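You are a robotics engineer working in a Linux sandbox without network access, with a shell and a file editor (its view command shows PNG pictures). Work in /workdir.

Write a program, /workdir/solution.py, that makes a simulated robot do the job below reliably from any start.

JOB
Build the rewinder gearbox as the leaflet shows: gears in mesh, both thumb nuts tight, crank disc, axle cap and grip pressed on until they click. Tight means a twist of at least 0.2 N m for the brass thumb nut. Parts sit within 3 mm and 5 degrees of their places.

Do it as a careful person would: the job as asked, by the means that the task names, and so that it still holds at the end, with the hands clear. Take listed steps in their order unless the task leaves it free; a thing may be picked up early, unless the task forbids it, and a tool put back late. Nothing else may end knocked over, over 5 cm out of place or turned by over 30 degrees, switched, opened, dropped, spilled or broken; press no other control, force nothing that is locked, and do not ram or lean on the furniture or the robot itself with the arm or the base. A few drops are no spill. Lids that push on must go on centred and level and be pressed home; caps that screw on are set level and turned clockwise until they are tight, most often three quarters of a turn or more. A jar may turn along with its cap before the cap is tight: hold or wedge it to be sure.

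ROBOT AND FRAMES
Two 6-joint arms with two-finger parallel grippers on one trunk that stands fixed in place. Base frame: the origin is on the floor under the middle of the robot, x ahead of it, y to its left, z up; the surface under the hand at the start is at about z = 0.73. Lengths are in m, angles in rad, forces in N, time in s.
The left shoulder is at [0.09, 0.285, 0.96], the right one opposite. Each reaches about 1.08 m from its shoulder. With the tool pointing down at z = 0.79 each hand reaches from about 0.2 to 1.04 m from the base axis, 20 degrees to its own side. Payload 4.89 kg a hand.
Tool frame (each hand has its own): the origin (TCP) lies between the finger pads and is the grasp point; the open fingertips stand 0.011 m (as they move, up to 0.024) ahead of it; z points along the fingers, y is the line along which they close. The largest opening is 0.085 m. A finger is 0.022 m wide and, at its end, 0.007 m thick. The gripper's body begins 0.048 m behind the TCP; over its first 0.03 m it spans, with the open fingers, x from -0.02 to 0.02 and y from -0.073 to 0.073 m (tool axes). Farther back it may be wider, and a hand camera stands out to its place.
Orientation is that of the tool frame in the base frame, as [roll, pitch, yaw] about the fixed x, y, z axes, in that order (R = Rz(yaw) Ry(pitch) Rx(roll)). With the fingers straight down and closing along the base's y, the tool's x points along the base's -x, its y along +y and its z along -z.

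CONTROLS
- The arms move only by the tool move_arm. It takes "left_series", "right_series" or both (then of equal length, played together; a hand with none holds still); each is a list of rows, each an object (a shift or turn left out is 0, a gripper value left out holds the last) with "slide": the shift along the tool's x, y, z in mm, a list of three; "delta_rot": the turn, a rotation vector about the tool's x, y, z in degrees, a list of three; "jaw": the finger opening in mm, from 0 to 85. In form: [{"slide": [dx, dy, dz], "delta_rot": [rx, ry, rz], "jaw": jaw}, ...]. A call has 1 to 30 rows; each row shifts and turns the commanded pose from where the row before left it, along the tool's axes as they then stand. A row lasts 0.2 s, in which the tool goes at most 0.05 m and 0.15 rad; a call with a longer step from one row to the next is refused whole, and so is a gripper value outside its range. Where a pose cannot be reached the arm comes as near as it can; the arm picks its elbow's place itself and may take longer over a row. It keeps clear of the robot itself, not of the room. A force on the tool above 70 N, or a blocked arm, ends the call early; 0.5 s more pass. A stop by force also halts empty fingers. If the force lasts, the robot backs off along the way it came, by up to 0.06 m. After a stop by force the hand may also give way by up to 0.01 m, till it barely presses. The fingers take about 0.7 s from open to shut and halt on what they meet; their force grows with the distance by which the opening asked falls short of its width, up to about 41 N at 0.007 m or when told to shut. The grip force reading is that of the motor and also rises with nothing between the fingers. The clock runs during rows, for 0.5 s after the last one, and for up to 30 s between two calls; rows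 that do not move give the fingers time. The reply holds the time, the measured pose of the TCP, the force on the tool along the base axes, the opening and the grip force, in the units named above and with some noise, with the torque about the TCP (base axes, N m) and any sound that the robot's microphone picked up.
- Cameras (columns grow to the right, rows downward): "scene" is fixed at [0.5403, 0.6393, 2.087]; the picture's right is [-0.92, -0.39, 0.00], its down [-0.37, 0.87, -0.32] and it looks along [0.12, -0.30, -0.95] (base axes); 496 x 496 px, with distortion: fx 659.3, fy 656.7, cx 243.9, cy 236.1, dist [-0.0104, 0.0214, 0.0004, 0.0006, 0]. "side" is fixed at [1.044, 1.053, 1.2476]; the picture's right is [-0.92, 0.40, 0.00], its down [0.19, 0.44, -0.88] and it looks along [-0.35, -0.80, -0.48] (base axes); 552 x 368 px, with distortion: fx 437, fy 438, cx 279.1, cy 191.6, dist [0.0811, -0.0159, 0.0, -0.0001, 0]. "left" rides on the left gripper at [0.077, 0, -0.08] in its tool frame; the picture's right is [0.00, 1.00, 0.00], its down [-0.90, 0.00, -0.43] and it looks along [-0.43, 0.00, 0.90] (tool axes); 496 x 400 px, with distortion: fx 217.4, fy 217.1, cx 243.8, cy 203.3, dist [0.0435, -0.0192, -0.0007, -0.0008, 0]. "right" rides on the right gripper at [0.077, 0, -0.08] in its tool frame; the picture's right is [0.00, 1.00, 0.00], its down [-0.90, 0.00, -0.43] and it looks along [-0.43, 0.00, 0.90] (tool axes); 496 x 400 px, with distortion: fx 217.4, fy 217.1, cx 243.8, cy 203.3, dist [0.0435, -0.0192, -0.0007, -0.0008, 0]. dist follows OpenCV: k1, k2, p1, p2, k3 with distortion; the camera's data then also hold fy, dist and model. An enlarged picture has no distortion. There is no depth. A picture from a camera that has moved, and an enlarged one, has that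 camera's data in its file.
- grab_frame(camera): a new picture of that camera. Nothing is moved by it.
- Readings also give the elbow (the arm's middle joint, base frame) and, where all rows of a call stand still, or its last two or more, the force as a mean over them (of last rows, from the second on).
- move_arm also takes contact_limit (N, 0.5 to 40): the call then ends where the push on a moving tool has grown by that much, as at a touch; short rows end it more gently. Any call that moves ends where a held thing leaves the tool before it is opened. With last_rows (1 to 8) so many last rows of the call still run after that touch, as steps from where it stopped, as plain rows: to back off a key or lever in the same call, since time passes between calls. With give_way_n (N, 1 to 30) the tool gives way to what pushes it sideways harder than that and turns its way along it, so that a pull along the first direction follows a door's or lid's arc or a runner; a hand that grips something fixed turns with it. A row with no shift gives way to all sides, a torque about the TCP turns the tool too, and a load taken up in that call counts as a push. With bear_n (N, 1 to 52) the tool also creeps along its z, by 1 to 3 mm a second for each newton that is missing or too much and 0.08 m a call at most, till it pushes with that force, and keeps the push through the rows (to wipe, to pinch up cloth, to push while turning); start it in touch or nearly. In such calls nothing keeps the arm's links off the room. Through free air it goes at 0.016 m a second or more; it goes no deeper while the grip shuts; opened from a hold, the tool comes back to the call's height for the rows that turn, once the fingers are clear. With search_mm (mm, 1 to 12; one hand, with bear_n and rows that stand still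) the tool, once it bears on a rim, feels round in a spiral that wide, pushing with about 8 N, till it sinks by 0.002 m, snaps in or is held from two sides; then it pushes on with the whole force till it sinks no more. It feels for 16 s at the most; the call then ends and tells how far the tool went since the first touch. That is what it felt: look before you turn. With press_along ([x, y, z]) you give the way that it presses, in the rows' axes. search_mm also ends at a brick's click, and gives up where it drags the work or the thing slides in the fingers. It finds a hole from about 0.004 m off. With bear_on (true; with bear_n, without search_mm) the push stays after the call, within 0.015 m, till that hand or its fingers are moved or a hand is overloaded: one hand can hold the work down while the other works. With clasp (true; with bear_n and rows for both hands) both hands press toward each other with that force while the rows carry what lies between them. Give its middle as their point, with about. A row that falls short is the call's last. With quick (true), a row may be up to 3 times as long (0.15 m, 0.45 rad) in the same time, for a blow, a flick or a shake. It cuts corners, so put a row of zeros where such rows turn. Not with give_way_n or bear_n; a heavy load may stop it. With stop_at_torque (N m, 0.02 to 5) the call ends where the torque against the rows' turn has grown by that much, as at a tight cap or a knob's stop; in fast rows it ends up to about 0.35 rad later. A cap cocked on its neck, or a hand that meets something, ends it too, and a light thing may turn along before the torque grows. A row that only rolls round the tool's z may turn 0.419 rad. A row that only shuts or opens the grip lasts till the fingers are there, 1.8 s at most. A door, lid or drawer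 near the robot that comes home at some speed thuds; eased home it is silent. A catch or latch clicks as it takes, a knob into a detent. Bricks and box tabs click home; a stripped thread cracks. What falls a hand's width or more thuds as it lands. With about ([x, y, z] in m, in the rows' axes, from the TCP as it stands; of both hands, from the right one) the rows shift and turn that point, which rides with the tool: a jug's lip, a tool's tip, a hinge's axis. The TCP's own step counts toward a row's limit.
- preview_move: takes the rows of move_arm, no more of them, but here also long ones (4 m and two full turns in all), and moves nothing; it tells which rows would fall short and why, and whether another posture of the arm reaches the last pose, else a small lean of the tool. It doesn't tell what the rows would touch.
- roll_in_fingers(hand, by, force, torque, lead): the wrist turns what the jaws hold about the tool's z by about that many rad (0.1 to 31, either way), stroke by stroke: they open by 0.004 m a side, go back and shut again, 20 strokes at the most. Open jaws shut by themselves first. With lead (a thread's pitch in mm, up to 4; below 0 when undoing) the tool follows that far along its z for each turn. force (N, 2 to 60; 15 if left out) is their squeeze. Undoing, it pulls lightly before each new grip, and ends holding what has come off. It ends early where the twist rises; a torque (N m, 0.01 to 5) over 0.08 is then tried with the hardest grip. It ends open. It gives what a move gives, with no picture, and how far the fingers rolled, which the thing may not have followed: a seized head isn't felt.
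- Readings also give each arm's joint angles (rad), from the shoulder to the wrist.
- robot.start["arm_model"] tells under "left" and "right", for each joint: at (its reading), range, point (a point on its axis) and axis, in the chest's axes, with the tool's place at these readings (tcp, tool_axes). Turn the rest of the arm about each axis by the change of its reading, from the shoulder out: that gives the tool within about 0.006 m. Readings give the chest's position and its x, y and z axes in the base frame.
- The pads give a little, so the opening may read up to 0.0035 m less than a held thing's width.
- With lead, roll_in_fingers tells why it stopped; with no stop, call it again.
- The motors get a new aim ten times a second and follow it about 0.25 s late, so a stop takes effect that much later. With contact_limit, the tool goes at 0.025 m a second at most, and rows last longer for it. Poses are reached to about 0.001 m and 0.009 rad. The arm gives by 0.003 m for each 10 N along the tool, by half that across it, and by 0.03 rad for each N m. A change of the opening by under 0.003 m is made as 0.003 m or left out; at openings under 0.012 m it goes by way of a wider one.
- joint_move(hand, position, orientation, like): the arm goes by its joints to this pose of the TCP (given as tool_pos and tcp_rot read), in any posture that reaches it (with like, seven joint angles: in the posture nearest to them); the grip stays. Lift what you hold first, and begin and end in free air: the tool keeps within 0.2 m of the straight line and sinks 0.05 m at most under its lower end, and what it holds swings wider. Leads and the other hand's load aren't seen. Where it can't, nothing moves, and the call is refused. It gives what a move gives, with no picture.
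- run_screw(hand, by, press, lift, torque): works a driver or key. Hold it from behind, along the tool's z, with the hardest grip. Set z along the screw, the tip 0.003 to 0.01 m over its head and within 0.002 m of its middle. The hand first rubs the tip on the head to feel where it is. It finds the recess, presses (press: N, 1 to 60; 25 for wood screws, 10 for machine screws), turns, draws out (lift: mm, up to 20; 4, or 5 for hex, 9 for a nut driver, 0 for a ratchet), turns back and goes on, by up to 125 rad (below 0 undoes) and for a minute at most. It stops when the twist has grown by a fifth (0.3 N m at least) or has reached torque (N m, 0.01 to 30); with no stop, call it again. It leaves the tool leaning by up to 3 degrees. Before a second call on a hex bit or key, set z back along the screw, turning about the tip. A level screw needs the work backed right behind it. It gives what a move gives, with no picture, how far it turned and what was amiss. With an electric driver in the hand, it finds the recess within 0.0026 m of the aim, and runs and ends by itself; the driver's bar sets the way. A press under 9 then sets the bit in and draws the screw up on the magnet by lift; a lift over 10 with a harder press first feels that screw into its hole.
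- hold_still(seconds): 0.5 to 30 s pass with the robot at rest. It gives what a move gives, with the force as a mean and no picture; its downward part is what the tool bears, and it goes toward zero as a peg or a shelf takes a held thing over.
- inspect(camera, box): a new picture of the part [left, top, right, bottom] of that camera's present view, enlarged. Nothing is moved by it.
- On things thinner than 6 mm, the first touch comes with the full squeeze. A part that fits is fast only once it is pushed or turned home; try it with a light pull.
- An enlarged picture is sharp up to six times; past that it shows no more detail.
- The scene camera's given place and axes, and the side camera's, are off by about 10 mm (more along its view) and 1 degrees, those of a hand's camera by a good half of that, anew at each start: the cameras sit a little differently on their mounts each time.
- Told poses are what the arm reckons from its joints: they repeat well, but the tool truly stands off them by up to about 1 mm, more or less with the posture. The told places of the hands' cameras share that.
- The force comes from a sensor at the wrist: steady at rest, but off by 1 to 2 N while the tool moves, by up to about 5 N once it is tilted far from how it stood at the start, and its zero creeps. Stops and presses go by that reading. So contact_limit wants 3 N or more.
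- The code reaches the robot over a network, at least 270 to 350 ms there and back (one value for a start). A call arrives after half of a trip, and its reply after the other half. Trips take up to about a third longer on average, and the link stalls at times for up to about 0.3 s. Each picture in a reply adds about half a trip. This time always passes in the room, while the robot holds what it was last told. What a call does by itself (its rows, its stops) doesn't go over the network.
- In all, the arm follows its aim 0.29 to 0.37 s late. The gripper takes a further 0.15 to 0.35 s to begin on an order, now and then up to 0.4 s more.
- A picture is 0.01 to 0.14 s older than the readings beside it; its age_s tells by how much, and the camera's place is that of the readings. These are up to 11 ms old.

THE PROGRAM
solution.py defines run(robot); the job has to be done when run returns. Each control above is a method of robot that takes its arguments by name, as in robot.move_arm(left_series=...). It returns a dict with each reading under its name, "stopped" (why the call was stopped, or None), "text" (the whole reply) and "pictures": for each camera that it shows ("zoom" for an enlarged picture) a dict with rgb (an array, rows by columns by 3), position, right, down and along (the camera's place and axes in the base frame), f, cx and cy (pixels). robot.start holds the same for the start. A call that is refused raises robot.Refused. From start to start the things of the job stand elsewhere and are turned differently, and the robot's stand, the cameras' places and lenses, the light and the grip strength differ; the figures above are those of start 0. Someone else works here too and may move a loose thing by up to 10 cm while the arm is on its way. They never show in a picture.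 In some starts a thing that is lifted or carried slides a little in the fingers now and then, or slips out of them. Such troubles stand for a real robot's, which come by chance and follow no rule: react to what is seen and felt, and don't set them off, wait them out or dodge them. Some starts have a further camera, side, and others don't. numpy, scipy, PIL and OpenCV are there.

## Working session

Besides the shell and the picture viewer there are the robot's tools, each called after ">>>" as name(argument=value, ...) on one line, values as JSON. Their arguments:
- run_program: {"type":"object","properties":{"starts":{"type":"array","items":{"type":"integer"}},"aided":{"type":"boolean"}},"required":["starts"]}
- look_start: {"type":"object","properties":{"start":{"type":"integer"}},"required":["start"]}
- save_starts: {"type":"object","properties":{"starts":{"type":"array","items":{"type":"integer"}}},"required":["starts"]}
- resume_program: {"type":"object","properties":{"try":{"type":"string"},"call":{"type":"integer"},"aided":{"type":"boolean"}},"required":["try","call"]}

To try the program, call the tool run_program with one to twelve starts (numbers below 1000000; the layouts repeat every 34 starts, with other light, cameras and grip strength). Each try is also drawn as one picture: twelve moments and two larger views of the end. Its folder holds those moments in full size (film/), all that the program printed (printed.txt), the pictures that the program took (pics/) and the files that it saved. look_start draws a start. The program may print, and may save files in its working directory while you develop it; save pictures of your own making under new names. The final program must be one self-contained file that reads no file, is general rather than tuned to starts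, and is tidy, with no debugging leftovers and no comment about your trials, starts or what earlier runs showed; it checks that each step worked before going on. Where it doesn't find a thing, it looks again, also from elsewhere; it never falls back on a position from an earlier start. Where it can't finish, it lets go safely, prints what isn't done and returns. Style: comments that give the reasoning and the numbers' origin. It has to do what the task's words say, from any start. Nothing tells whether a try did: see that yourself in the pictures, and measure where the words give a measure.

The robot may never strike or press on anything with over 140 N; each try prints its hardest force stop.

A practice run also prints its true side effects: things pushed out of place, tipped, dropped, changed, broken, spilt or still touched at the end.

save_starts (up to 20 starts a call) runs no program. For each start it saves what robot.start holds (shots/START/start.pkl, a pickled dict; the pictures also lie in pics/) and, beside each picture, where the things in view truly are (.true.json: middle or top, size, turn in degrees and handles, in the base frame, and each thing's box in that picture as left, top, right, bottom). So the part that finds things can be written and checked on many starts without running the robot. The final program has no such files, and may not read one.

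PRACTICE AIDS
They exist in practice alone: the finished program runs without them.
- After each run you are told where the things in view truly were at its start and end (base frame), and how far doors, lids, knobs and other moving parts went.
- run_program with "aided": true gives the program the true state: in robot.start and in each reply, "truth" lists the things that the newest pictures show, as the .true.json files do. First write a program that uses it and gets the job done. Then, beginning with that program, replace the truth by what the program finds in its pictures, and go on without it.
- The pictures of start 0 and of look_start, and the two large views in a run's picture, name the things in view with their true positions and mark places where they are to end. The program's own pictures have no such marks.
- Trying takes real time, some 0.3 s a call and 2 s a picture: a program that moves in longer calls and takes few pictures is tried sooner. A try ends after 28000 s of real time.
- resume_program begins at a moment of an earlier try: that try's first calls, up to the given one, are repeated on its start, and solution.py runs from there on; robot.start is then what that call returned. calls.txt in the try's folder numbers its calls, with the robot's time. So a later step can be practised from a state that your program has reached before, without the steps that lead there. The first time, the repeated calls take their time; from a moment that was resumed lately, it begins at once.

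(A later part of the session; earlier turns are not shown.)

```bash
cd /workdir && cat src/50_bench.py src/60_eye.py
```

```text
# ---------------------------------------------------------------------------
# The bench: where everything is, and how much room that leaves the hand
# ---------------------------------------------------------------------------

class Thing:
    """A part at a pose. It is sure once it has been seen from close by."""

    def __init__(self, kind, pose, sure=True):
        self.kind, self.pose, self.sure = kind, pose, sure
        self.views = []           # the close views in which it was seen

    @property
    def middle(self):
        return self.pose(self.kind.middle)

    @property
    def margin(self):
        """The room to leave: close views are good to 0.5 mm, the scene camera's to about 6 mm."""
        return (1.2 if self.sure else 12 if self.kind is LEAFLET else 6) * MM

    @property
    def tilt(self):
        return angle_between(self.pose.axis, UP)


class Bench:
    def __init__(self, board, base):
        self.board, self.base = Thing(BOARD, board), Thing(BASE, base)
        self.rests = []
        self.loose = []
        self.mounted = []

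    @property
    def table(self):
        return self.board.pose.p[2]

    @property
    def top(self):
        return self.table + BOARD.height

    def things(self):
        leaflet = Thing(LEAFLET, self.board.pose @ LEAFLET_FOOT, sure=False)
        return [self.board, leaflet, self.base, *self.rests, *self.mounted, *self.loose]

    def near(self, point, distance):
        return [t for t in self.things() if t.kind.distance(t.pose.local(point)) < distance]

    def without(self, things):
        other = copy.copy(self)
        other.loose = [t for t in self.loose if t not in things]
        return other

    def built(self, kind):
        return next(t for t in [self.base, *self.mounted] if t.kind is kind)

    def gearbox(self):
        """The base with all that is mounted on it, as one shape. A gear's teeth may stand any way, so it is bulk."""
        drums, boxes, rings, bulk = [], [], [], []
        for thing in [self.base, *self.mounted]:
            kind, at = thing.kind, self.base.pose.inverse() @ thing.pose

            def placed(rows, heights):
                rows = rows.copy()
                rows[:, :2] = at(rows[:, :3] * (1, 1, 0))[:, :2]
                rows[:, -heights:] += at.p[2]
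                return list(rows / MM)

            bulk += placed(kind.solids[0 if kind.teeth else len(kind.drums):], 2)
            if not kind.teeth:
                drums += placed(kind.drums, 2)
                boxes += placed(kind.boxes, 2)
                rings += placed(kind.rings, 1)
        return Shape(BASE.tint, drums, boxes, rings, bulk=bulk)

    def base_is_at(self, pose):
        change = pose @ self.base.pose.inverse()
        for thing in [self.base, *self.mounted]:
            thing.pose = change @ thing.pose

    def gaps(self, centres, radii=0.0, skip=(), floor=True, enough=20 * MM):
        """The room that each ball has beyond the things' margins, up to enough."""
        radii = np.broadcast_to(radii, centres.shape[:-1])
        gaps = np.full(radii.shape, enough)
        if floor:
            gaps = np.minimum(gaps, centres[..., 2] - radii - self.table - self.board.margin)
        for thing in self.things():
            if thing in skip or (thing is self.board and not floor):
                continue
            local = thing.pose.local(centres)
            reach = (radii + enough + thing.margin)[..., None]
            near = ((local > thing.kind.low - reach) & (local < thing.kind.high + reach)).all(axis=-1)
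            if near.any():
                gaps[near] = np.minimum(gaps[near], thing.kind.distance(local[near]) - radii[near] - thing.margin)
        return gaps

    def room(self, tool, opening, **how):
        return self.gaps(*arm_balls(tool, opening), **how).min()

    def free_spots(self, skip=()):
        """Places on the board, the best first: roomy, near the base, and in reach from straight above."""
        x, y = np.meshgrid(np.arange(-310, 311, 20), np.arange(-115, 86, 20))
        spots = self.board.pose(np.c_[x.ravel() * MM, y.ravel() * MM, np.full(x.size, BOARD.height)])
        out = np.linalg.norm((spots - SHOULDER)[:, :2], axis=1)
        spots = spots[(out > 0.42) & (out < 0.86)]
        room = self.gaps(spots + UP * 8 * MM, skip=skip, floor=False, enough=70 * MM)
        worth = room - 0.05 * np.linalg.norm(spots - self.base.middle, axis=1)
        return spots[np.argsort(-worth)]


# ---------------------------------------------------------------------------
# Planning: how to take a part, and where to set it down
# ---------------------------------------------------------------------------

BACK_OFF = 40 * MM                    # the last stretch to a part runs along the fingers
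LEANS = (-56 * DEG, 36 * DEG)         # beyond these the hand's body, or its camera, meets the table


def backed(tool, distance):
    return tool.shifted(-distance * tool.axis)


def leaning(heading, lean):
    """Tool axes, turned about the closing line; a positive lean lowers the hand's camera."""
    return pointing(heading) @ turn(-EY * lean)


def finger_ends(opening, width):
    """Points on the fingers' ends at this opening, as far ahead as they get on closing to width."""
    gap, tip = opening / 2, fingertip(width)
    ends = [(x * MM, side * (gap + y * MM), tip) for x in (-11, -5, 0, 5, 11) for y in (0, 7) for side in (-1, 1)]
    ends += [(x * MM, side * (gap + y * MM), tip - 8 * MM) for x in (-11, 11) for y in (0, 7) for side in (-1, 1)]
    backs = [(x * MM, side * (gap + 13.5 * MM), tip - 5 * MM) for x in (-8, 8) for side in (-1, 1)]
    return np.array(ends + backs)


class Grasp:
    """A tool pose on a part. lean is the tool's lean for setting the part down again."""

    def __init__(self, tool, width, opening, lean, cost):
        self.tool, self.width, self.opening, self.lean, self.cost = tool, width, opening, lean, cost
        self.held = None          # the part's pose in the tool's frame as the pads shut on it
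        self.shut = None          # the opening that was read then


def centred(kind, held):
    """A part's pose in the tool's frame once the pads have shut on it: midway between them, and flat to them."""
    if abs(held.axis[1]) < 0.3:
        held = held.turned(swing(held.axis, held.axis * (1, 0, 1)), held(kind.middle))
    return held.shifted(-EY * held(kind.middle)[1])


def grasp_turns(bench, thing, straight):
    """(tool axes, width between the pads, heights of the hold) for all ways to take a part from above."""
    kind, axis = thing.kind, thing.pose.axis
    if kind.tint == 'grey':
        first = thing.pose.R[:, 1]
    else:
        first = unit(np.cross(axis, bench.board.pose.R[:, 0] if abs(axis[2]) > 0.99 else UP))
    ways = [(turn(axis * spin * DEG) @ first, -axis, hold[0], hold[1:])
            for spin in range(0, 360, 180 if kind.tint == 'grey' else 15) for hold in kind.holds]
    if not straight and abs(axis[2]) < 0.4 and kind.height > kind.radius:
        # A tube that lies along the board's edge leaves room for a finger only at its ends.
        ways += [(side * level(bearing(axis) + skew), -UP,
                  kind.height * np.cos(skew) + 2 * kind.radius * abs(np.sin(skew)),
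                  kind.height / 2 + np.array([-3, 3]) * MM * np.cos(skew) ** 2)
                 for side in (-1, 1) for skew in np.arange(-42, 43, 7) * DEG]
    leans = [0] if straight else np.arange(-180, 180, 7.5) * DEG
    for (closing, along, width, band), lean in itertools.product(ways, leans):
        z = along * np.cos(lean) + np.cross(closing, along) * np.sin(lean)
        if z[2] <= -np.cos(LEANS[0]) and abs(closing[2]) < 0.55:
            yield np.c_[np.cross(closing, z), closing, z], width, band


def landing(thing, axis):
    """For a part whose axis lies so in the tool: (tool lean, longest fall, cost) to set it down.

    The hand can turn a part by about 90 degrees between taking it and setting it down. So
    one that lies is stood up in one go, and one that is upside down is first laid on its side.
    """
    if abs(axis[1]) > 0.7:
        return 0.0, 5 * MM, 70
    if thing.kind.reversible and axis[2] > 0:
        axis = -axis
    wanted = np.arctan2(-axis[0], -axis[2])
    lean = np.clip(wanted, *LEANS)
    if abs(wanted - lean) <= thing.kind.steadiness + 2 * DEG:
        return lean, MM + thing.kind.steadiness / DEG * MM / 4, abs(wanted - lean) / (4 * DEG)
    wanted -= np.sign(wanted) * np.pi / 2
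    lean = np.clip(wanted, *LEANS)
    return lean, 6 * MM, (30 if thing.tilt > 110 * DEG else 60) + abs(wanted - lean) / DEG


def grasps(bench, thing, straight, play):
    """Grasps that the fingertips have room for when they stand play wider than the part, the best first.

    A straight grasp is along the part's axis.
    """
    kind = thing.kind
    aside, depth = (a.ravel() * MM for a in np.meshgrid([0] if straight else np.arange(-9, 10, 1.5),
                                                        np.arange(-12, 14, 0.5 if straight else 1)))
    found = []
    for R, width, band in grasp_turns(bench, thing, straight):
        anchor, tip = thing.pose(UP * band.mean()), fingertip(width)
        places = np.c_[aside, 0 * aside, tip - depth]        # of the anchor, in the tool's frame
        tool = Pose(anchor - R @ (0, 0, tip), R)
        if not (Posture(tool).possible(0.003) and Posture(backed(tool, BACK_OFF)).possible(0.003)):
            continue
        # The hold is the length of the line of touch that lies well within the pads (22 mm wide).
        touch = places[:, None] + (thing.pose(np.outer(np.linspace(*band, 9), UP)) - anchor) @ R
        inside = np.minimum(11 * MM - np.abs(touch[..., 0]), tip - touch[..., 2])
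        hold = ramp(inside, 0, 4 * MM).mean(axis=1) * np.ptp(band)
        lean, longest, cost = (0.0, np.inf, 0.0) if straight else landing(thing, thing.pose.axis @ R)
        opening = min(width + play, OPEN)
        ends = finger_ends(opening, width)
        up = leaning(0, lean)[2]
        fall = ((thing.pose(kind.corners) - anchor) @ R @ up).min() + places @ up - (ends @ up).min() + MM
        fall = np.maximum(fall, 0) * (not straight)
        costs = cost + (fall - 0.8 * np.minimum(hold, 14 * MM) + 0.15 * np.abs(aside) + 0.03 * depth) / MM
        # A part that is to be seated keeps 3 mm of its foot free of the fingers.
        footed = (depth + 3 * MM <= band.mean()) | (not straight or kind.tint == 'grey')
        able = np.nonzero((hold > 2.2 * MM) & (fall <= longest) & footed)[0]
        if kind.teeth:
            # The pads must shut on this stretch, and not on a wider one below it.
            shut = anchor + (finger_ends(width + 3 * MM, width) - places[able, None]) @ R.T
            able = able[kind.distance(thing.pose.local(shut)).min(axis=1) > 0.7 * MM]
        able = able[bench.gaps(anchor + (ends - places[able, None]) @ R.T, enough=0.0).min(axis=1) >= 0]
        if len(able):
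            k = able[costs[able].argmin()]
            tool = Pose(anchor - R @ places[k], R)
            effort = (angle_between(tool.axis, -UP) + abs(lean)) / (12 * DEG) + 0.3 * Posture(tool).roll ** 2
            found.append(Grasp(tool, width, opening, lean, costs[k] + effort))
    return sorted(found, key=lambda grasp: grasp.cost)


def approach_room(bench, thing, grasp):
    """The room beside other things on the way in, or less than 0 where the hand would touch anything."""
    stations = [backed(grasp.tool, d * MM) for d in (0, 8, 16, 28, 40)]
    if bench.room(grasp.tool, grasp.width, skip=[thing]) < -0.2 * MM:
        return -1
    if any(bench.room(tool, grasp.opening) < -0.2 * MM for tool in stations):
        return -1
    return min(bench.room(tool, grasp.opening, skip=[thing], floor=False) for tool in stations[:3])


def plan_grasp(bench, thing, straight, onward, whim):
    """The best grasp, or None. onward(grasp) is the cost of what follows it, or None if that can't be done.

    whim() adds a little chance, so that a grasp that has failed is not simply repeated.
    """
    for play in (12 * MM, 5 * MM):
        good = []
        for grasp in grasps(bench, thing, straight, play):
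            if len(good) >= 12 or (good and grasp.cost > good[0][1].cost + 12):
                break
            room = approach_room(bench, thing, grasp)
            further = onward(grasp) if room >= 0 else None
            if further is not None:
                good.append((grasp.cost + further + 0.6 * max(8 - room / MM, 0) + whim(), grasp))
        if good:
            return min(good, key=lambda g: g[0])[1]
    return None


def can_stand_up(bench, kind, pose, skip):
    """Whether the hand could come in leaning from the top end of a part that lay so."""
    for side in (1, -1) if kind.reversible else (1,):
        tool = backed(Pose(pose(kind.middle), leaning(bearing(-side * pose.axis), LEANS[1])), 32 * MM)
        if Posture(tool).possible(0.02) and bench.room(tool, 40 * MM, skip=skip, floor=False) > 8 * MM:
            return True
    return False


def plan_set_down(bench, kind, held, width, lean, skip=()):
    """A tool pose at which the held part, or else a fingertip, just meets a free place on the board."""
    opening = min(width + 12 * MM, OPEN)
    for spot in bench.free_spots(skip)[:80:2]:
        outward = Posture(Pose(spot, DOWNWARD)).azimuth
        for turned in np.array([90, -90, 60, -60, 120, -120, 30, -30, 0, 150, -150]) * DEG:
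            R = leaning(outward + (turned if abs(lean) > 10 * DEG else turned - np.pi / 2), lean)
            lowest = min((held(kind.corners) @ R[2]).min(), (finger_ends(opening, width) @ R[2]).min() - MM)
            tool = Pose(spot - R @ held(kind.middle) * (1, 1, 0) - UP * lowest, R)
            stations = [tool, backed(tool, BACK_OFF), tool.shifted(UP * BACK_OFF)]
            if (all(Posture(s).possible(0.01) for s in stations) and bench.room(tool, opening, skip=skip) > -MM
                    and all(bench.room(s, opening, skip=skip, floor=False) > 8 * MM for s in stations)
                    and (abs(R[2] @ held.axis) > 0.7 or can_stand_up(bench, kind, tool @ held, skip))):
                return tool
    return None


class Seat:
    """Where a part belongs: at x along its bearer, on a pin. All heights are in mm over the bearer's foot.

    foot: of the part when it is home. tip: of the highest pin that it passes over.
    mouth: where the close fit begins. stop: where it stays till it is screwed or pressed home.
    """

    def __init__(self, kind, x, foot, tip, mouth=None, stop=None, bearer=BASE):
        self.kind, self.bearer = kind, bearer
        self.place = Pose(np.array([x, 0, foot]) * MM)
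        self.rise, entry, self.rest = ((z - foot) * MM for z in (tip, mouth or tip, stop or foot))
        # Below this height over its seat the part has found the fit. A touch reads about 1 mm high.
        self.entered = max(entry - 3 * MM, (entry + self.rest) / 2 + MM)

    def pose(self, bench):
        return bench.built(self.bearer).pose @ self.place


def plan_seating(bench, seat, held, width):
    """(cost, the part's pose in its seat, the height at which to let go) for the best turn of the hand."""
    pose, opening, options = seat.pose(bench), min(width + 8 * MM, OPEN), []
    held = Pose(held.p, swing(held.axis, -UP) @ held.R)
    start = bearing(bench.base.pose.R[:, 1]) - bearing((pose.R @ held.R.T)[:, 1])
    for spin in start + np.arange(0, 360, 15) * DEG if seat.kind.round else [0.0]:
        turned = pose.turned(turn(UP * spin), pose.p)
        tool = turned @ held.inverse()
        if not all(Posture(tool.shifted(UP * z)).possible(0.004) for z in (0, seat.rise + 25 * MM)):
            continue
        # The camera sees most of the base when the fingers close across it.
        across = abs(tool.R[:, 1] @ bench.base.pose.R[:, 1])
        options.append((8 * (1 - across) + 0.3 * Posture(tool).roll ** 2, turned, tool))
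    found = None
    for cost, turned, tool in sorted(options, key=lambda o: o[0]):
        # Where the fingers have no room to go all the way, the part is let go once it is 12 mm on its pin.
        for lift in np.arange(0, max(seat.rise - 12 * MM, MM), 2 * MM):
            if found and cost + 0.3 * lift / MM >= found[0]:
                break
            if all(bench.room(tool.shifted(UP * lift), w) >= 0 for w in (width, opening)):
                found = (cost + 0.3 * lift / MM, turned, lift)
    return found


def in_reach(base, spare):
    """Whether the hand can stand upright over both studs, as high as it does with a pillar."""
    tools = [Pose(base((x * MM, 0, 0.15)), DOWNWARD) for x in STUDS]
    return all(Posture(tool).stretch < STRETCH - spare for tool in tools)


def plan_shift(bench, grasp, farthest):
    """(cost, new pose) of the smallest shift and turn of the base that bring it in reach and meet nothing."""
    base, options = bench.base.pose, []
    toward = bearing(SHOULDER - base.p)
    for length, way, spin in itertools.product(np.arange(5 * MM, farthest + MM, 5 * MM), np.arange(-75, 76, 15),
                                               np.arange(-24, 25, 4)):
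        shift = length * level(toward + way * DEG)
        if in_reach(base.turned(turn(UP * spin * DEG), base.p).shifted(shift), 9 * MM):
            options.append((length / MM + 1.2 * abs(spin), shift, spin * DEG))
    skip = [bench.base, *bench.mounted]
    for cost, shift, spin in sorted(options, key=lambda o: o[0]):
        poses = [base.turned(turn(UP * spin * s), base.p).shifted(shift * s) for s in (1, 0.7, 0.35)]
        tools = [pose @ base.inverse() @ grasp.tool for pose in poses]
        if ((np.abs(bench.board.pose.local(poses[0](BASE.corners))[:, :2]) < BOARD.boxes[0, 2:4]).all()
                and all(bench.gaps(pose(BASE.skin), skip=skip, floor=False).min() > 5 * MM for pose in poses)
                and all(Posture(tool).possible(0.004) and bench.room(tool, OPEN, skip=skip, floor=False) > 3 * MM
                        for tool in tools)):
            return cost, poses[0]
    return None


# ---------------------------------------------------------------------------
# The hand's camera
# ---------------------------------------------------------------------------

def view_of(picture):
    left, _, right = np.linalg.svd(np.c_[picture['right'], picture['down'], picture['along']])
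    told = Pose(picture['position'], left @ right)
    return View(picture['rgb'], told, picture['f'], (picture['cx'], picture['cy']), told)


def tool_of(view):
    """The tool's pose when the view was taken. It is steadier than the tool's own readings."""
    return view.told @ HAND_CAMERA.inverse()


class Eye:
    # Places for a part in the tool's frame: clear of the fingers, and some 45 degrees apart.
    STANDS = np.array([(-45, 0, 75), (85, 75, 75), (85, -75, 75), (20, 0, 65),
                       (-50, 0, 125), (85, 95, 125), (85, -95, 125), (60, 0, 125)]) * MM

    def __init__(self, robot, arm):
        self.robot, self.arm = robot, arm
        self.lens = view_of(robot.start['pictures']['left'])
        self.lens.camera = Pose()
        self.mount = Pose()

    def camera(self, tool):
        return tool @ HAND_CAMERA @ self.mount

    def pixels(self, tool, points):
        return self.lens.project(self.camera(tool).local(points))

    def zoom(self, points, margin, screens=()):
        """An enlarged picture of the points and a margin around them."""
        around = (np.reshape(points, (-1, 1, 3)) + margin * np.vstack([np.eye(3), -np.eye(3)])).reshape(-1, 3)
        full = np.array(self.lens.rgb.shape[1::-1], float)
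        pixels = np.clip(self.pixels(self.arm.aim, around), 0, full)
        size = full * np.clip((np.ptp(pixels, axis=0) / full).max(), 1 / 6, 1)     # sharp up to six times
        corner = np.clip((pixels.min(axis=0) + pixels.max(axis=0) - size) / 2, 0, full - size)
        view = view_of(self.robot.inspect(camera='left', box=np.r_[corner, corner + size].tolist())['pictures']['zoom'])
        view.camera = view.told @ self.mount
        view.screens = [(hand_shape(round(self.arm.opening / MM)), tool_of(view))]
        view.screens += [(thing.kind, thing.pose) for thing in screens]
        return view

    def viewpoint(self, bench, thing, earlier):
        """A free tool pose with a clear view of the thing, from another side than the earlier rays."""
        point, here, options = thing.middle, self.arm.aim, []
        outward = level(bearing(point - SHOULDER) + np.pi / 2)
        for lean, heading, stand in itertools.product((0, 0.3, 0.6, 0.85), np.arange(8) * np.pi / 4, self.STANDS):
            R = pointing(tilt_and_heading(here.R)[1] + heading, -outward * lean)
            tool = Pose(point - R @ stand, R)
            at = Posture(tool)
            if at.possible(0.01):
                ray = self.camera(tool).p - point
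                fresh = min([angle_between(ray, other) for other in earlier] + [45 * DEG])
                cost = (5 * np.linalg.norm(tool.p - here.p) + abs(at.roll - Posture(here).roll) + 2 * lean
                        + 25 * np.linalg.norm(ray) + 6 * max(angle_between(ray, UP) - 45 * DEG, 0) - 8 * fresh)
                options.append((cost, tool))
        others = [t for t in bench.near(point, 0.12) if t is not thing]
        samples = point + np.vstack([circle(0, 0, min(thing.kind.extent, 0.03), z, 8)[0] for z in (0, 0.01)])
        found = None
        for cost, tool in sorted(options, key=lambda o: o[0]):
            if found and cost > found[0]:
                break
            eye = self.camera(tool).p
            screens = [(t.kind, t.pose) for t in others] + [(hand_shape(round(self.arm.opening / MM)), tool)]
            hidden = np.any([shape.hides(pose.local(samples), pose.local(eye), 0) for shape, pose in screens], axis=0)
            cost += 8 * (hidden | ~self.lens.covers(self.pixels(tool, samples), 20)).mean()
            if (not found or cost < found[0]) and bench.room(tool, self.arm.opening) > 15 * MM:
                found = (cost, tool)
        if not found:
            raise Trouble(f'no place to look at the {thing.kind.name} from')
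        return found[1]
```

```bash
cd /workdir && cat src/70_worker.py
```

```text
# ---------------------------------------------------------------------------
# Getting about, and keeping track of the parts
# ---------------------------------------------------------------------------

# Both hands out of the scene camera's sight of the board, and a high place from which all is in reach.
RIGHT_PARK = np.array([0.33, -0.25, 1.2])
LEFT_PARKS = (Pose((0.25, 0.75, 1.05), pointing(0.7)), Pose((0.25, 0.12, 1.15), pointing(-0.7)))
HUB = Pose((0.58, 0.42, 1.02), pointing(0))
# The hand's turn and lean, and the base's place in the tool's frame (mm), for measuring the camera's mount.
MOUNT_LOOKS = ((0, 0, (0, 0, 180)), (0, 0, (50, 110, 130)), (0, 0, (50, -110, 130)), (0, -.4, (0, 0, 140)),
               (-1.3, 0, (-40, 0, 130)), (-1.3, .3, (60, 0, 150)), (-2.6, 0, (70, 0, 130)), (-2.6, -.4, (0, 0, 130)),
               (0, .3, (0, 0, 150)), (1.3, 0, (70, 0, 130)), (2.6, 0, (30, 90, 130)), (2.6, -.4, (30, -70, 130)))
# The board and the table around it, in squares (middle, half side) of the board's frame.
PATCHES = [((x, y), (0.125, 0.125)) for x in (-0.375, -0.125, 0.125, 0.375) for y in (-0.2, 0.05)]


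def levelled(pose, z=None):
    return Pose((*pose.p[:2], pose.p[2] if z is None else z), turn(UP * bearing(pose.R[:, 0])))


def family(kind):
    """The kinds that the scene camera can mistake for this one."""
    return (SHORT, MEDIUM, TALL) if kind.tint == 'white' else (kind,)


class Surveyor:
    """Moves the left hand clear of all that is known, and finds things with the two cameras."""

    def __init__(self, robot):
        self.robot = robot
        self.arm = Arm(robot, 'left')
        self.eye = Eye(robot, self.arm)
        self.bench = None
        self.scene_error = Pose()     # takes the scene camera from its told pose to its true one
        self.load = None              # the part in the hand; its pose is in the tool's frame
        self.empty = []               # (tint, place) where a close look showed nothing

    def room(self, tool, opening):
        room = self.bench.room(tool, opening)
        if self.load:
            room = min(room, self.bench.gaps((tool @ self.load.pose)(self.load.kind.skin)).min())
        return room

    def underside(self, tool):
        fingers = tool(finger_ends(self.arm.opening, self.arm.opening))[:, 2].min()
        return min(fingers, lowest(self.load.kind, tool @ self.load.pose)) if self.load else fingers

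    def is_clear(self, route, openings):
        """A way must keep 12 mm from everything, less only near its ends.

        It also passes over the tallest loose part (38 mm), since one may have been moved unseen.
        """
        start, goal = self.arm.aim, route[-1]
        path = [pose for a, b in zip([start] + route, route) for pose in blend(a, b, 12 * MM, 0.1)]
        for pose in path:
            climbs = [self.underside(end) - MM + 0.6 * np.linalg.norm((pose.p - end.p)[:2]) for end in (start, goal)]
            if not Posture(pose).possible(-0.002) or self.underside(pose) < min(self.bench.top + 43 * MM, *climbs):
                return False
        for opening in openings:
            ends = [(end, self.room(end, opening)) for end in (start, goal)]
            for pose in path:
                need = min(12 * MM, *(room - MM + 0.15 * np.linalg.norm(pose.p - end.p) for end, room in ends))
                if self.room(pose, opening) < need:
                    return False
        return True

    def travel(self, goal, jaw=None):
        """Go by the lowest way that is clear, so that a part that slips out does not fall far."""
        start = self.arm.aim
        routes = [[goal]]
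        for height in self.bench.top + np.array([0.07, 0.095, 0.125, 0.16, 0.22]):
            rise = [max(height - pose.p[2], 0) for pose in (start, goal)]
            routes.append([start.shifted(UP * rise[0]), goal.shifted(UP * rise[1]), goal])
            routes.append([backed(start, rise[0]), backed(goal, rise[1]), goal])
        routes += [[route[0], HUB, *route[1:]] for route in routes[3:]]
        for route in routes:
            if self.is_clear(route, {self.arm.opening, jaw or self.arm.opening}):
                return self.arm.go(*route, jaw=jaw, step=0.025 if self.load else 0.04)
        raise Trouble('no clear way')

    def scene_views(self):
        """The whole picture of the scene camera, and 16 enlarged tiles that overlap a little."""
        side = self.robot.start['pictures']['scene']['rgb'].shape[0]
        corners = np.linspace(0, side - side // 4 - 6, 4)
        boxes = [[0, 0, side, side]] + [[x, y, x + side // 4 + 6, y + side // 4 + 6] for x in corners for y in corners]
        views = [view_of(self.robot.inspect(camera='scene', box=box)['pictures']['zoom']) for box in boxes]
        for view in views:
            view.camera = self.scene_error @ view.told
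        return views[0], views[1:]

    def mosaic(self, tiles, board):
        for tile in tiles:
            tile.camera = self.scene_error @ tile.told
        return from_above(tiles, board((0, -0.05, BOARD.height)), (0.54, 0.32), 0.6 * MM, bearing(board.R[:, 0]))

    def survey(self):
        """Find the board and the base, take the cameras' errors out, and note where the parts seem to be."""
        right = Arm(self.robot, 'right')
        right.play([Pose(p, right.aim.R) for p in np.linspace(right.aim.p, RIGHT_PARK, 16)[1:]])
        for park in LEFT_PARKS:
            self.arm.go(park)
            self.scene_error = Pose()
            whole, tiles = self.scene_views()
            seen = find_board(whole, tiles)
            if not seen:
                continue
            board = levelled(seen, TABLE_HEIGHT)
            self.scene_error = board @ seen.inverse()
            for guess in find_long(self.mosaic(tiles, board), BASE, board, 0)[:2]:
                self.bench = Bench(board, guess.pose)
                if self.measure_mount():
                    change = levelled(self.bench.base.pose) @ guess.pose.inverse()
                    self.scene_error = change @ self.scene_error
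                    self.bench.board.pose = change @ board
                    return self.note_parts([(self.mosaic(tiles, self.bench.board.pose), PATCHES)], LOOSE_KINDS)
            self.arm.go(HUB)
        raise Trouble('the base was not found')

    def measure_mount(self):
        """Look at the base from all round. Gives its pose and the error of the camera's mount."""
        bench, looks = self.bench, []
        bench.base.sure = False
        self.eye.mount = Pose()
        self.arm.go(HUB)
        for turned, lean, stand in MOUNT_LOOKS:
            base = bench.base.pose
            point = base(UP * 18 * MM)
            heading, outward = Posture(Pose(point, DOWNWARD)).azimuth, level(bearing(point - SHOULDER) + np.pi / 2)
            axes = (turn(-outward * more) @ leaning(heading + turned, lean) for more in np.arange(0, 1, 0.05))
            tools = (Pose(point - R @ stand * MM, R) for R in axes)
            tool = next((t for t in tools if Posture(t).possible(0.005) and bench.room(t, OPEN) > 15 * MM), None)
            if not tool:
                continue
            self.travel(tool, OPEN)
            view = self.eye.zoom(base(BASE.corners), 10 * MM if looks else 30 * MM)
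            guess = search([view], BASE, [turn(UP * a * DEG) @ base.R for a in (-2, 0, 2)], base(BASE.middle),
                           20 * MM if looks else 45 * MM, base.p[2] + PLUS_MINUS * 12 * MM)[0]
            fit = refine([view], BASE, guess, (5, 3, 2, 1.2, 0.7, 0.4, 0.3), stiff((50, 50, 20), (1, 1, 9)))
            if fit.share > 0.4:
                looks.append((view, edge_matches(view, BASE, fit.pose, 0.4 * MM, 1.5 * MM)))
                self.eye.mount, bench.base.pose, error = fit_mount(looks, self.eye.mount,
                                                                   base if looks[1:] else fit.pose)
        if len(looks) < 5 or error > 0.5 * MM:
            return False
        bench.base.pose = levelled(right_way_round([view for view, _ in looks], BASE, bench.base.pose))
        bench.base.sure = True
        return True

    def missing(self, kind):
        """How many of the kind's family are neither mounted, nor in the hand, nor seen from close by."""
        known = [t for t in [*self.bench.loose, *self.bench.mounted, self.load] if t and t.sure]
        return sum(k.count - sum(t.kind is k for t in known) for k in family(kind))

    def is_new(self, kind, middle):
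        """Whether a sighting is not of a known thing, of the leaflet's drawings or of a place found empty."""
        bench = self.bench
        others = [t for t in bench.loose + bench.mounted if t.kind.tint == kind.tint or t.sure and t in bench.loose]
        return (bench.board.pose.local(middle)[1] < LEAFLET_FOOT.p[1] + 13 * MM
                and all(t.kind.distance(t.pose.local(middle)) > (3 if t.kind.tint != kind.tint else 7) * MM
                        for t in others)
                and all(tint != kind.tint or np.linalg.norm((place - middle)[:2]) > 12 * MM
                        for tint, place in self.empty))

    def note_parts(self, looks, kinds, on_base=False):
        """Put the likeliest places of the missing parts on the bench. A look is a view and its patches."""
        bench, board = self.bench, self.bench.board.pose
        for kind in kinds:
            wanted = self.missing(kind) - sum(not t.sure and t.kind in family(kind) for t in bench.loose)
            found = []
            for view, patches in looks if wanted > 0 else ():
                if kind is BRIDGE:
                    found += [(fit.score, fit.pose) for fit in find_long(view, BRIDGE, board, 9 * MM)]
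                else:
                    found += sightings(view, kind, board, patches)
            for _, pose in sorted(found, key=lambda f: -f[0]):
                middle = pose(kind.middle)
                if wanted and self.is_new(kind, middle) and (on_base or not self.over_base(middle)):
                    bench.loose.append(Thing(kind, pose, sure=False))
                    wanted -= 1

    def over_base(self, point, margin=0.0):
        return (np.abs(self.bench.base.pose.local(point)[:2]) < BASE.boxes[0, 2:4] + margin).all()

    def screens(self, thing, distance=0.1):
        return [t for t in self.bench.near(thing.middle, distance) if t is not thing and t.sure] + self.in_hand()

    def in_hand(self):
        return [Thing(self.load.kind, self.arm.aim @ self.load.pose)] if self.load else []

    def close_look(self, thing, margin):
        return self.eye.zoom(thing.pose(thing.kind.corners), margin, self.screens(thing))

    def examine(self, thing):
        """Look at a loose part from two sides, or three. It ends sure, or is struck off the bench."""
        bench, views = self.bench, []
        thing.sure = False
        floor = (bench.table - 3 * MM, bench.top + (60 if self.over_base(thing.middle, 15 * MM) else 11) * MM)

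        def possible(kind, pose):
            return bench.gaps(pose(kind.skin), skip=bench.loose).min() > -4.5 * MM

        for _ in range(4):
            self.travel(self.eye.viewpoint(bench, thing, [view.camera.p - thing.middle for view in views]))
            views.append(self.close_look(thing, 22 * MM))
            if len(views) < 2:
                continue
            kind, fit = identify(views[-2:], family(thing.kind), thing.middle, 22 * MM, floor, possible)
            twins = [t for t in bench.loose + bench.mounted if t.sure and t.kind.tint == kind.tint
                     and np.linalg.norm(t.middle - fit.pose(kind.middle)) < 6 * MM]
            if twins or fit.colour < 0.1 or fit.share < 0.2:
                break
            # A part that is found far from where the views were aimed is cut off in them.
            framed = np.linalg.norm(fit.pose(kind.middle) - thing.middle) < 15 * MM
            # The bridge's long edges also fit when it is shifted along them; then its dot does not.
            marked = kind is not BRIDGE or dot_likeness(views[-2:], fit.pose, [BRIDGE_DOT]) > 0.3
            if fit.share > 0.42 and framed and marked and possible(kind, fit.pose):
                thing.kind, thing.pose, thing.sure, thing.views = kind, fit.pose, True, views[-2:]
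                if kind is BRIDGE and lowest(BRIDGE, fit.pose) > bench.top + 6 * MM:
                    bench.rests = bench.rests or [Thing(RESTS, fit.pose)]
                return
            thing.pose = fit.pose.shifted(fit.pose(kind.middle) - fit.pose(thing.kind.middle))
        bench.loose.remove(thing)
        self.empty.append((thing.kind.tint, thing.middle))

    def examine_all(self):
        while any(not t.sure for t in self.bench.loose):
            self.examine(min((t for t in self.bench.loose if not t.sure),
                             key=lambda t: np.linalg.norm(t.middle - self.arm.aim.p)))

    def looks_from_afar(self):
        self.travel(LEFT_PARKS[0])
        return [(self.mosaic(self.scene_views()[1], self.bench.board.pose), PATCHES)]

    def looks_from_above(self):
        """The hand's camera over each patch in turn; it sees what is hidden from the scene camera."""
        looks = []
        for middle, half in PATCHES:
            point = self.bench.board.pose((*middle, BOARD.height))
            heading, outward = Posture(Pose(point, DOWNWARD)).azimuth, level(bearing(point - SHOULDER) + np.pi / 2)
            tools = (Pose(point - R @ (0.06, 0, 0.2), R)
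                     for R in (pointing(heading, -outward * lean) for lean in np.arange(0, 1, 0.1)))
            tool = next((t for t in tools if Posture(t).possible(0.01) and self.room(t, OPEN) > 15 * MM), None)
            if tool:
                self.travel(tool)
                looks.append((self.eye.zoom(point, 1.3 * half[0]), [(middle, half)]))
        return looks

    def locate(self, kind):
        """A loose part of this kind that has been seen from close by. Searches till there is one."""
        bench, looks = self.bench, None
        for take_looks in (None, self.looks_from_afar, None, None, self.looks_from_above, None, None):
            if take_looks:
                looks = take_looks()
            if looks:
                self.note_parts(looks, [kind], on_base=True)
            self.examine_all()
            found = [t for t in bench.loose if t.kind is kind]
            if found:
                self.empty = []
                # One that has come to lie on the base goes first, since it is in the way of the other.
                return min(found, key=lambda t: (not self.over_base(t.middle),
                                                 t.tilt + np.linalg.norm(t.middle - SHOULDER)))
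            if self.missing(kind) <= 0:
                # The family is complete without it, so one of the others was misjudged or has been moved.
                for thing in bench.loose:
                    thing.sure &= thing.kind not in family(kind)
        self.empty = []
        raise Trouble(f'the {kind.name} was not found')

    def base_views(self):
        """The gearbox in two or three enlarged pictures, as far as the camera has it in view."""
        bench, views = self.bench, []
        screens = [t for t in self.screens(bench.base) if t not in bench.mounted]
        for x in (-80, 0, 80):
            piece = bench.base.pose(np.array([(x + a, b, 8) for a in (-40, 40) for b in (-35, 35)]) * MM)
            if self.eye.lens.covers(self.eye.pixels(self.arm.aim, piece)).sum() >= 2:
                views.append(self.eye.zoom(piece, 8 * MM, screens))
        return views

    def track_base(self):
        """Take the base's pose anew from where the hand is. Returns whether it was made out."""
        bench, views, shape = self.bench, self.base_views(), self.bench.gearbox()
        pose, weights = bench.base.pose, stiff((5, 5, 0.7), (0.15, 0.15, 3))
        fit = best(refine(views, shape, pose, reaches, weights) for reaches in ((2.5, 1.5, 0.8, 0.5, 0.3), (0.8, 0.5, 0.3)))
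        if views and fit.share < 0.55:
            guesses = search(views, shape, [turn(UP * a * DEG) @ pose.R for a in range(-12, 13, 2)], pose(shape.middle),
                             25 * MM, pose.p[2] + PLUS_MINUS * MM, keep=2)
            fit = best([fit] + [refine(views, shape, levelled(guess, pose.p[2]), (4, 2.5, 1.5, 0.8, 0.5, 0.3), weights)
                                for guess in guesses])
        # The long edges alone give a share of up to 0.5, so it takes more to believe that the base has moved.
        moved = np.linalg.norm(fit.pose(BASE.corners) - pose(BASE.corners), axis=1).max() > 2.5 * MM
        if fit.share < (0.55 if moved else 0.42):
            return False
        bench.base_is_at(levelled(fit.pose))
        return True

    def find_base(self):
        """Track the base from two sides. If it has been moved far, the scene camera tells where to look."""
        bench, rays = self.bench, []
        last = bench.base.pose

        def places():
            yield last
            view, _ = self.looks_from_afar()[0]
            for fit in find_long(view, bench.gearbox(), bench.board.pose, 0)[:2]:
                yield levelled(fit.pose, last.p[2])

        try:
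            for place, _ in ((place, side) for place in places() for side in range(2)):
                bench.base_is_at(place)
                self.travel(self.eye.viewpoint(bench, bench.base, rays[-1:]))
                rays.append(self.eye.camera(self.arm.aim).p - bench.base.middle)
                if self.track_base():
                    last = bench.base.pose
                    return
        finally:
            bench.base_is_at(last)
        raise Trouble('the base was not found')

    def base_stands(self):
        """Take the base's pose anew. Returns whether it was within 6 mm of where it was thought to be."""
        before = self.bench.base.pose
        if not self.track_base():
            self.find_base()
            return False
        return np.linalg.norm(before(BASE.corners) - self.bench.base.pose(BASE.corners), axis=1).max() < 6 * MM
```

```bash
cd /workdir && cat src/80_handler.py
```

```text
# ---------------------------------------------------------------------------
# Taking parts up and setting them down
# ---------------------------------------------------------------------------

TOUCH = 4.5        # N: over the 1 to 2 N that the force is off by in motion, under the 5 to 7 N that slide the base


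class Handler(Surveyor):
    def __init__(self, robot):
        super().__init__(robot)
        self.grasp = None             # the grasp on the load
        self.setbacks = 0             # in the present step
        self.chance = np.random.default_rng(0)

    def whim(self):
        return 4 * self.setbacks * self.chance.random()

    def back_out(self):
        """Draw the hand back from between things. From the base it rises by feel, till it is over the pins."""
        arm = self.arm
        if angle_between(arm.aim.axis, -UP) > 10 * DEG or not self.over_base(arm.aim.p, 10 * MM):
            arm.move(backed(arm.aim, BACK_OFF), step=0.012)
            return
        tallest = max(t.pose(t.kind.corners)[:, 2].max() for t in [self.bench.base, *self.bench.mounted])
        rise = tallest + 10 * MM - self.underside(arm.aim)
        if rise > 0 and arm.feel(UP * rise, TOUCH, 4 * MM) > 0:
            raise Trouble('the hand is caught on the gearbox')

    def trace_board(self, thing):
        """Where a part lies near the board's edge, the close views of it also tell just where the edge runs."""
        board = self.bench.board
        off_edge = np.abs(np.abs(board.pose.local(thing.middle)[:2]) - BOARD.boxes[0, 2:4]).min()
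        if off_edge < thing.kind.extent + 25 * MM:
            for view in thing.views:
                view.screens = [screen for screen in view.screens if screen[0] is not BOARD] + [(thing.kind, thing.pose)]
            fit = refine(thing.views, BOARD, board.pose, (4, 2.5, 1.5, 0.8), stiff((4, 4, 0.5), (0.01, 0.01, 0.2)), MM)
            if fit.share > 0.3:
                board.pose = levelled(fit.pose, board.pose.p[2])

    def pick(self, thing, grasp):
        """Take the part and lift it clear. A last look shows whether it is still there, and just where."""
        arm, kind = self.arm, thing.kind
        self.travel(backed(grasp.tool, BACK_OFF), grasp.opening)
        view = self.close_look(thing, 6 * MM)
        fit = refine([view], kind, thing.pose, (1.5, 0.8, 0.5, 0.3), stiff((3, 3, 0.4), (0.1, 0.1, 3)))
        shift = (fit.pose(kind.middle) - thing.middle) * (1, 1, 0)
        if fit.share < 0.4 or np.linalg.norm(shift) > 2.5 * MM:
            thing.sure = False
            return False
        thing.pose = thing.pose.shifted(shift)
        short = arm.feel(grasp.tool.p + shift - arm.aim.p, TOUCH, 4 * MM)
        if short < 1.5 * MM:
            grasp.held = centred(kind, arm.pose.inverse() @ thing.pose)
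            arm.set_jaw(0)
            # The pads give by up to 3.5 mm. A tube taken by its ends may swing round between them.
            if abs(arm.opening - grasp.width) < 4.5 * MM or (grasp.width not in kind.holds and arm.opening > 6 * MM):
                self.bench.loose.remove(thing)
                self.load, self.grasp, grasp.shut = Thing(kind, grasp.held), grasp, arm.opening
                lifted = arm.aim.shifted(UP * 25 * MM)
                if Posture(lifted).possible() and not self.over_base(thing.middle):
                    arm.move(lifted, step=0.012)
                else:
                    self.back_out()
                return True
            arm.set_jaw(max(grasp.opening, arm.opening + 10 * MM))
        thing.sure = False
        self.setbacks += 1
        self.back_out()
        return False

    def let_go(self, play):
        """Open by play. Returns the part where it was let go."""
        thing = self.in_hand()[0]
        self.arm.set_jaw(min(self.grasp.shut + play, OPEN))
        self.load = None
        return thing

    def note_fall(self, thing):
        """A part that has left the hand is looked for first on the board below."""
        thing.pose = thing.pose.shifted(UP * (self.bench.top - lowest(thing.kind, thing.pose)))
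        thing.sure = False
        self.bench.loose.append(thing)

    def set_down(self):
        """Put the load on a free place of the board, upright if the grasp allows."""
        tool = plan_set_down(self.bench, self.load.kind, self.load.pose, self.grasp.width, self.grasp.lean)
        if not tool:
            raise Trouble('no free place on the board')
        self.travel(tool.shifted(UP * 25 * MM))
        self.arm.feel(-UP * 26.5 * MM, TOUCH - 1, 2 * MM)
        self.note_fall(self.let_go(12 * MM))
        self.back_out()

    def restage(self, thing):
        """Move a part that lies, leans, is far off or is hemmed in; failing that, one that is in the way."""
        bench = self.bench
        beside = sorted(set(bench.near(thing.middle, 0.06)) & set(bench.loose) - {thing},
                        key=lambda t: np.linalg.norm(t.middle - thing.middle))
        for part in [thing] + beside:
            def onward(grasp):
                held = centred(part.kind, grasp.tool.inverse() @ part.pose)
                return 0 if plan_set_down(bench, part.kind, held, grasp.width, grasp.lean, [part]) else None

            self.trace_board(part)
            grasp = plan_grasp(bench, part, False, onward, self.whim)
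            if grasp:
                return self.pick(part, grasp) and self.set_down()
        thing.sure = False
        raise Trouble(f'no way to take the {thing.kind.name}')

    def fetch(self, seat):
        """Take the part for this seat along its axis, after setting it up for that if need be."""
        for _ in range(8):
            thing, plans = self.locate(seat.kind), {}

            def onward(grasp):
                held = grasp.tool.inverse() @ thing.pose
                key = (grasp.width, round(held.p[2] / MM)) if seat.kind.round else grasp
                if key not in plans:
                    plans[key] = plan_seating(self.bench, seat, held, grasp.width)
                return plans[key] and plans[key][0]

            self.trace_board(thing)
            grasp = thing.tilt < 3 * DEG and plan_grasp(self.bench, thing, True, onward, self.whim)
            if not grasp:
                self.restage(thing)
            elif self.pick(thing, grasp):
                return
        raise Trouble(f'the {seat.kind.name} could not be taken')

    def measure_load(self):
        """Look how the load sits in the fingers. Returns its pose in the room, or None if it can't be made out.

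        One view tells the part's bearing well but its distance poorly. So the fit is held to where
        the part was taken across the fingers, and is free along them, which is the way it slides.
        """
        kind = self.load.kind
        views = [self.eye.zoom(self.in_hand()[0].pose(kind.corners), 8 * MM)]
        tool = tool_of(views[0])
        taken = tool @ self.grasp.held
        weights = stiff((0.35, 1.5, 4), (1, 2, 9), tool.R)
        fit = best(refine(views, kind, start, (1.5, 0.8, 0.5, 0.3), weights) for start in phases(kind, taken))
        if fit.share < 0.6:
            leans = [turn(tool.R[:, 1] * a * DEG) @ taken.R for a in range(-24, 25, 6)]
            floor = lowest(kind, taken) + np.array([-16, 3]) * MM
            for guess in search(views, kind, leans, taken(kind.middle), MM, floor, keep=3):
                fit = best([fit] + [refine(views, kind, start, stiffness=weights) for start in phases(kind, guess)])
        if fit.share < 0.35:
            return None
        # Unless it has clearly slid, it is at the point of the line of sight nearest to where it was taken.
        pose, moved = fit.pose, fit.pose(kind.middle) - taken(kind.middle)
        if np.linalg.norm(moved) < 1.8 * MM:
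            sight = unit(pose(kind.middle) - views[0].camera.p)
            pose = pose.shifted(-sight * (sight @ moved))
        self.load.pose = tool.inverse() @ pose
        return pose

    def bring_base_near(self):
        """Shift the base a little if a stud is out of reach. It is taken across its middle, astride the pins."""
        bench, arm = self.bench, self.arm
        self.find_base()
        # It is to stay within 5 cm and 30 degrees of its place; it goes farther only if nothing else will do.
        movable = [t for t in bench.loose if t.kind is not BRIDGE]
        for farthest, cleared in itertools.product((45 * MM, 0.12), ([], movable)):
            bare, plans = bench.without(cleared), {}

            def onward(grasp):
                plans[grasp] = plan_shift(bare, grasp, farthest)
                return plans[grasp] and plans[grasp][0]

            grasp = plan_grasp(bare, bench.base, True, onward, self.whim)
            if grasp:
                break
        else:
            raise Trouble('the base is out of reach')
        start, goal = bench.base.pose, plans[grasp][1]
        if cleared:
            return self.restage(min(cleared, key=lambda t: min(
                BASE.distance(pose.local(t.pose(t.kind.skin))).min() for pose in (start, goal))))
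        self.travel(backed(grasp.tool, BACK_OFF), OPEN)
        if arm.feel(grasp.tool.p - arm.aim.p, TOUCH, 4 * MM) > MM:
            raise Trouble('something is in the way beside the base')
        arm.set_jaw(0)
        if abs(arm.opening - grasp.width) < 4.5 * MM:
            end, lift = goal @ start.inverse() @ arm.aim, UP * 7 * MM
            arm.move(arm.aim.shifted(lift), end.shifted(lift), end, step=0.005)
            bench.base_is_at(goal)
        arm.set_jaw(OPEN)
        self.back_out()
        self.find_base()
```

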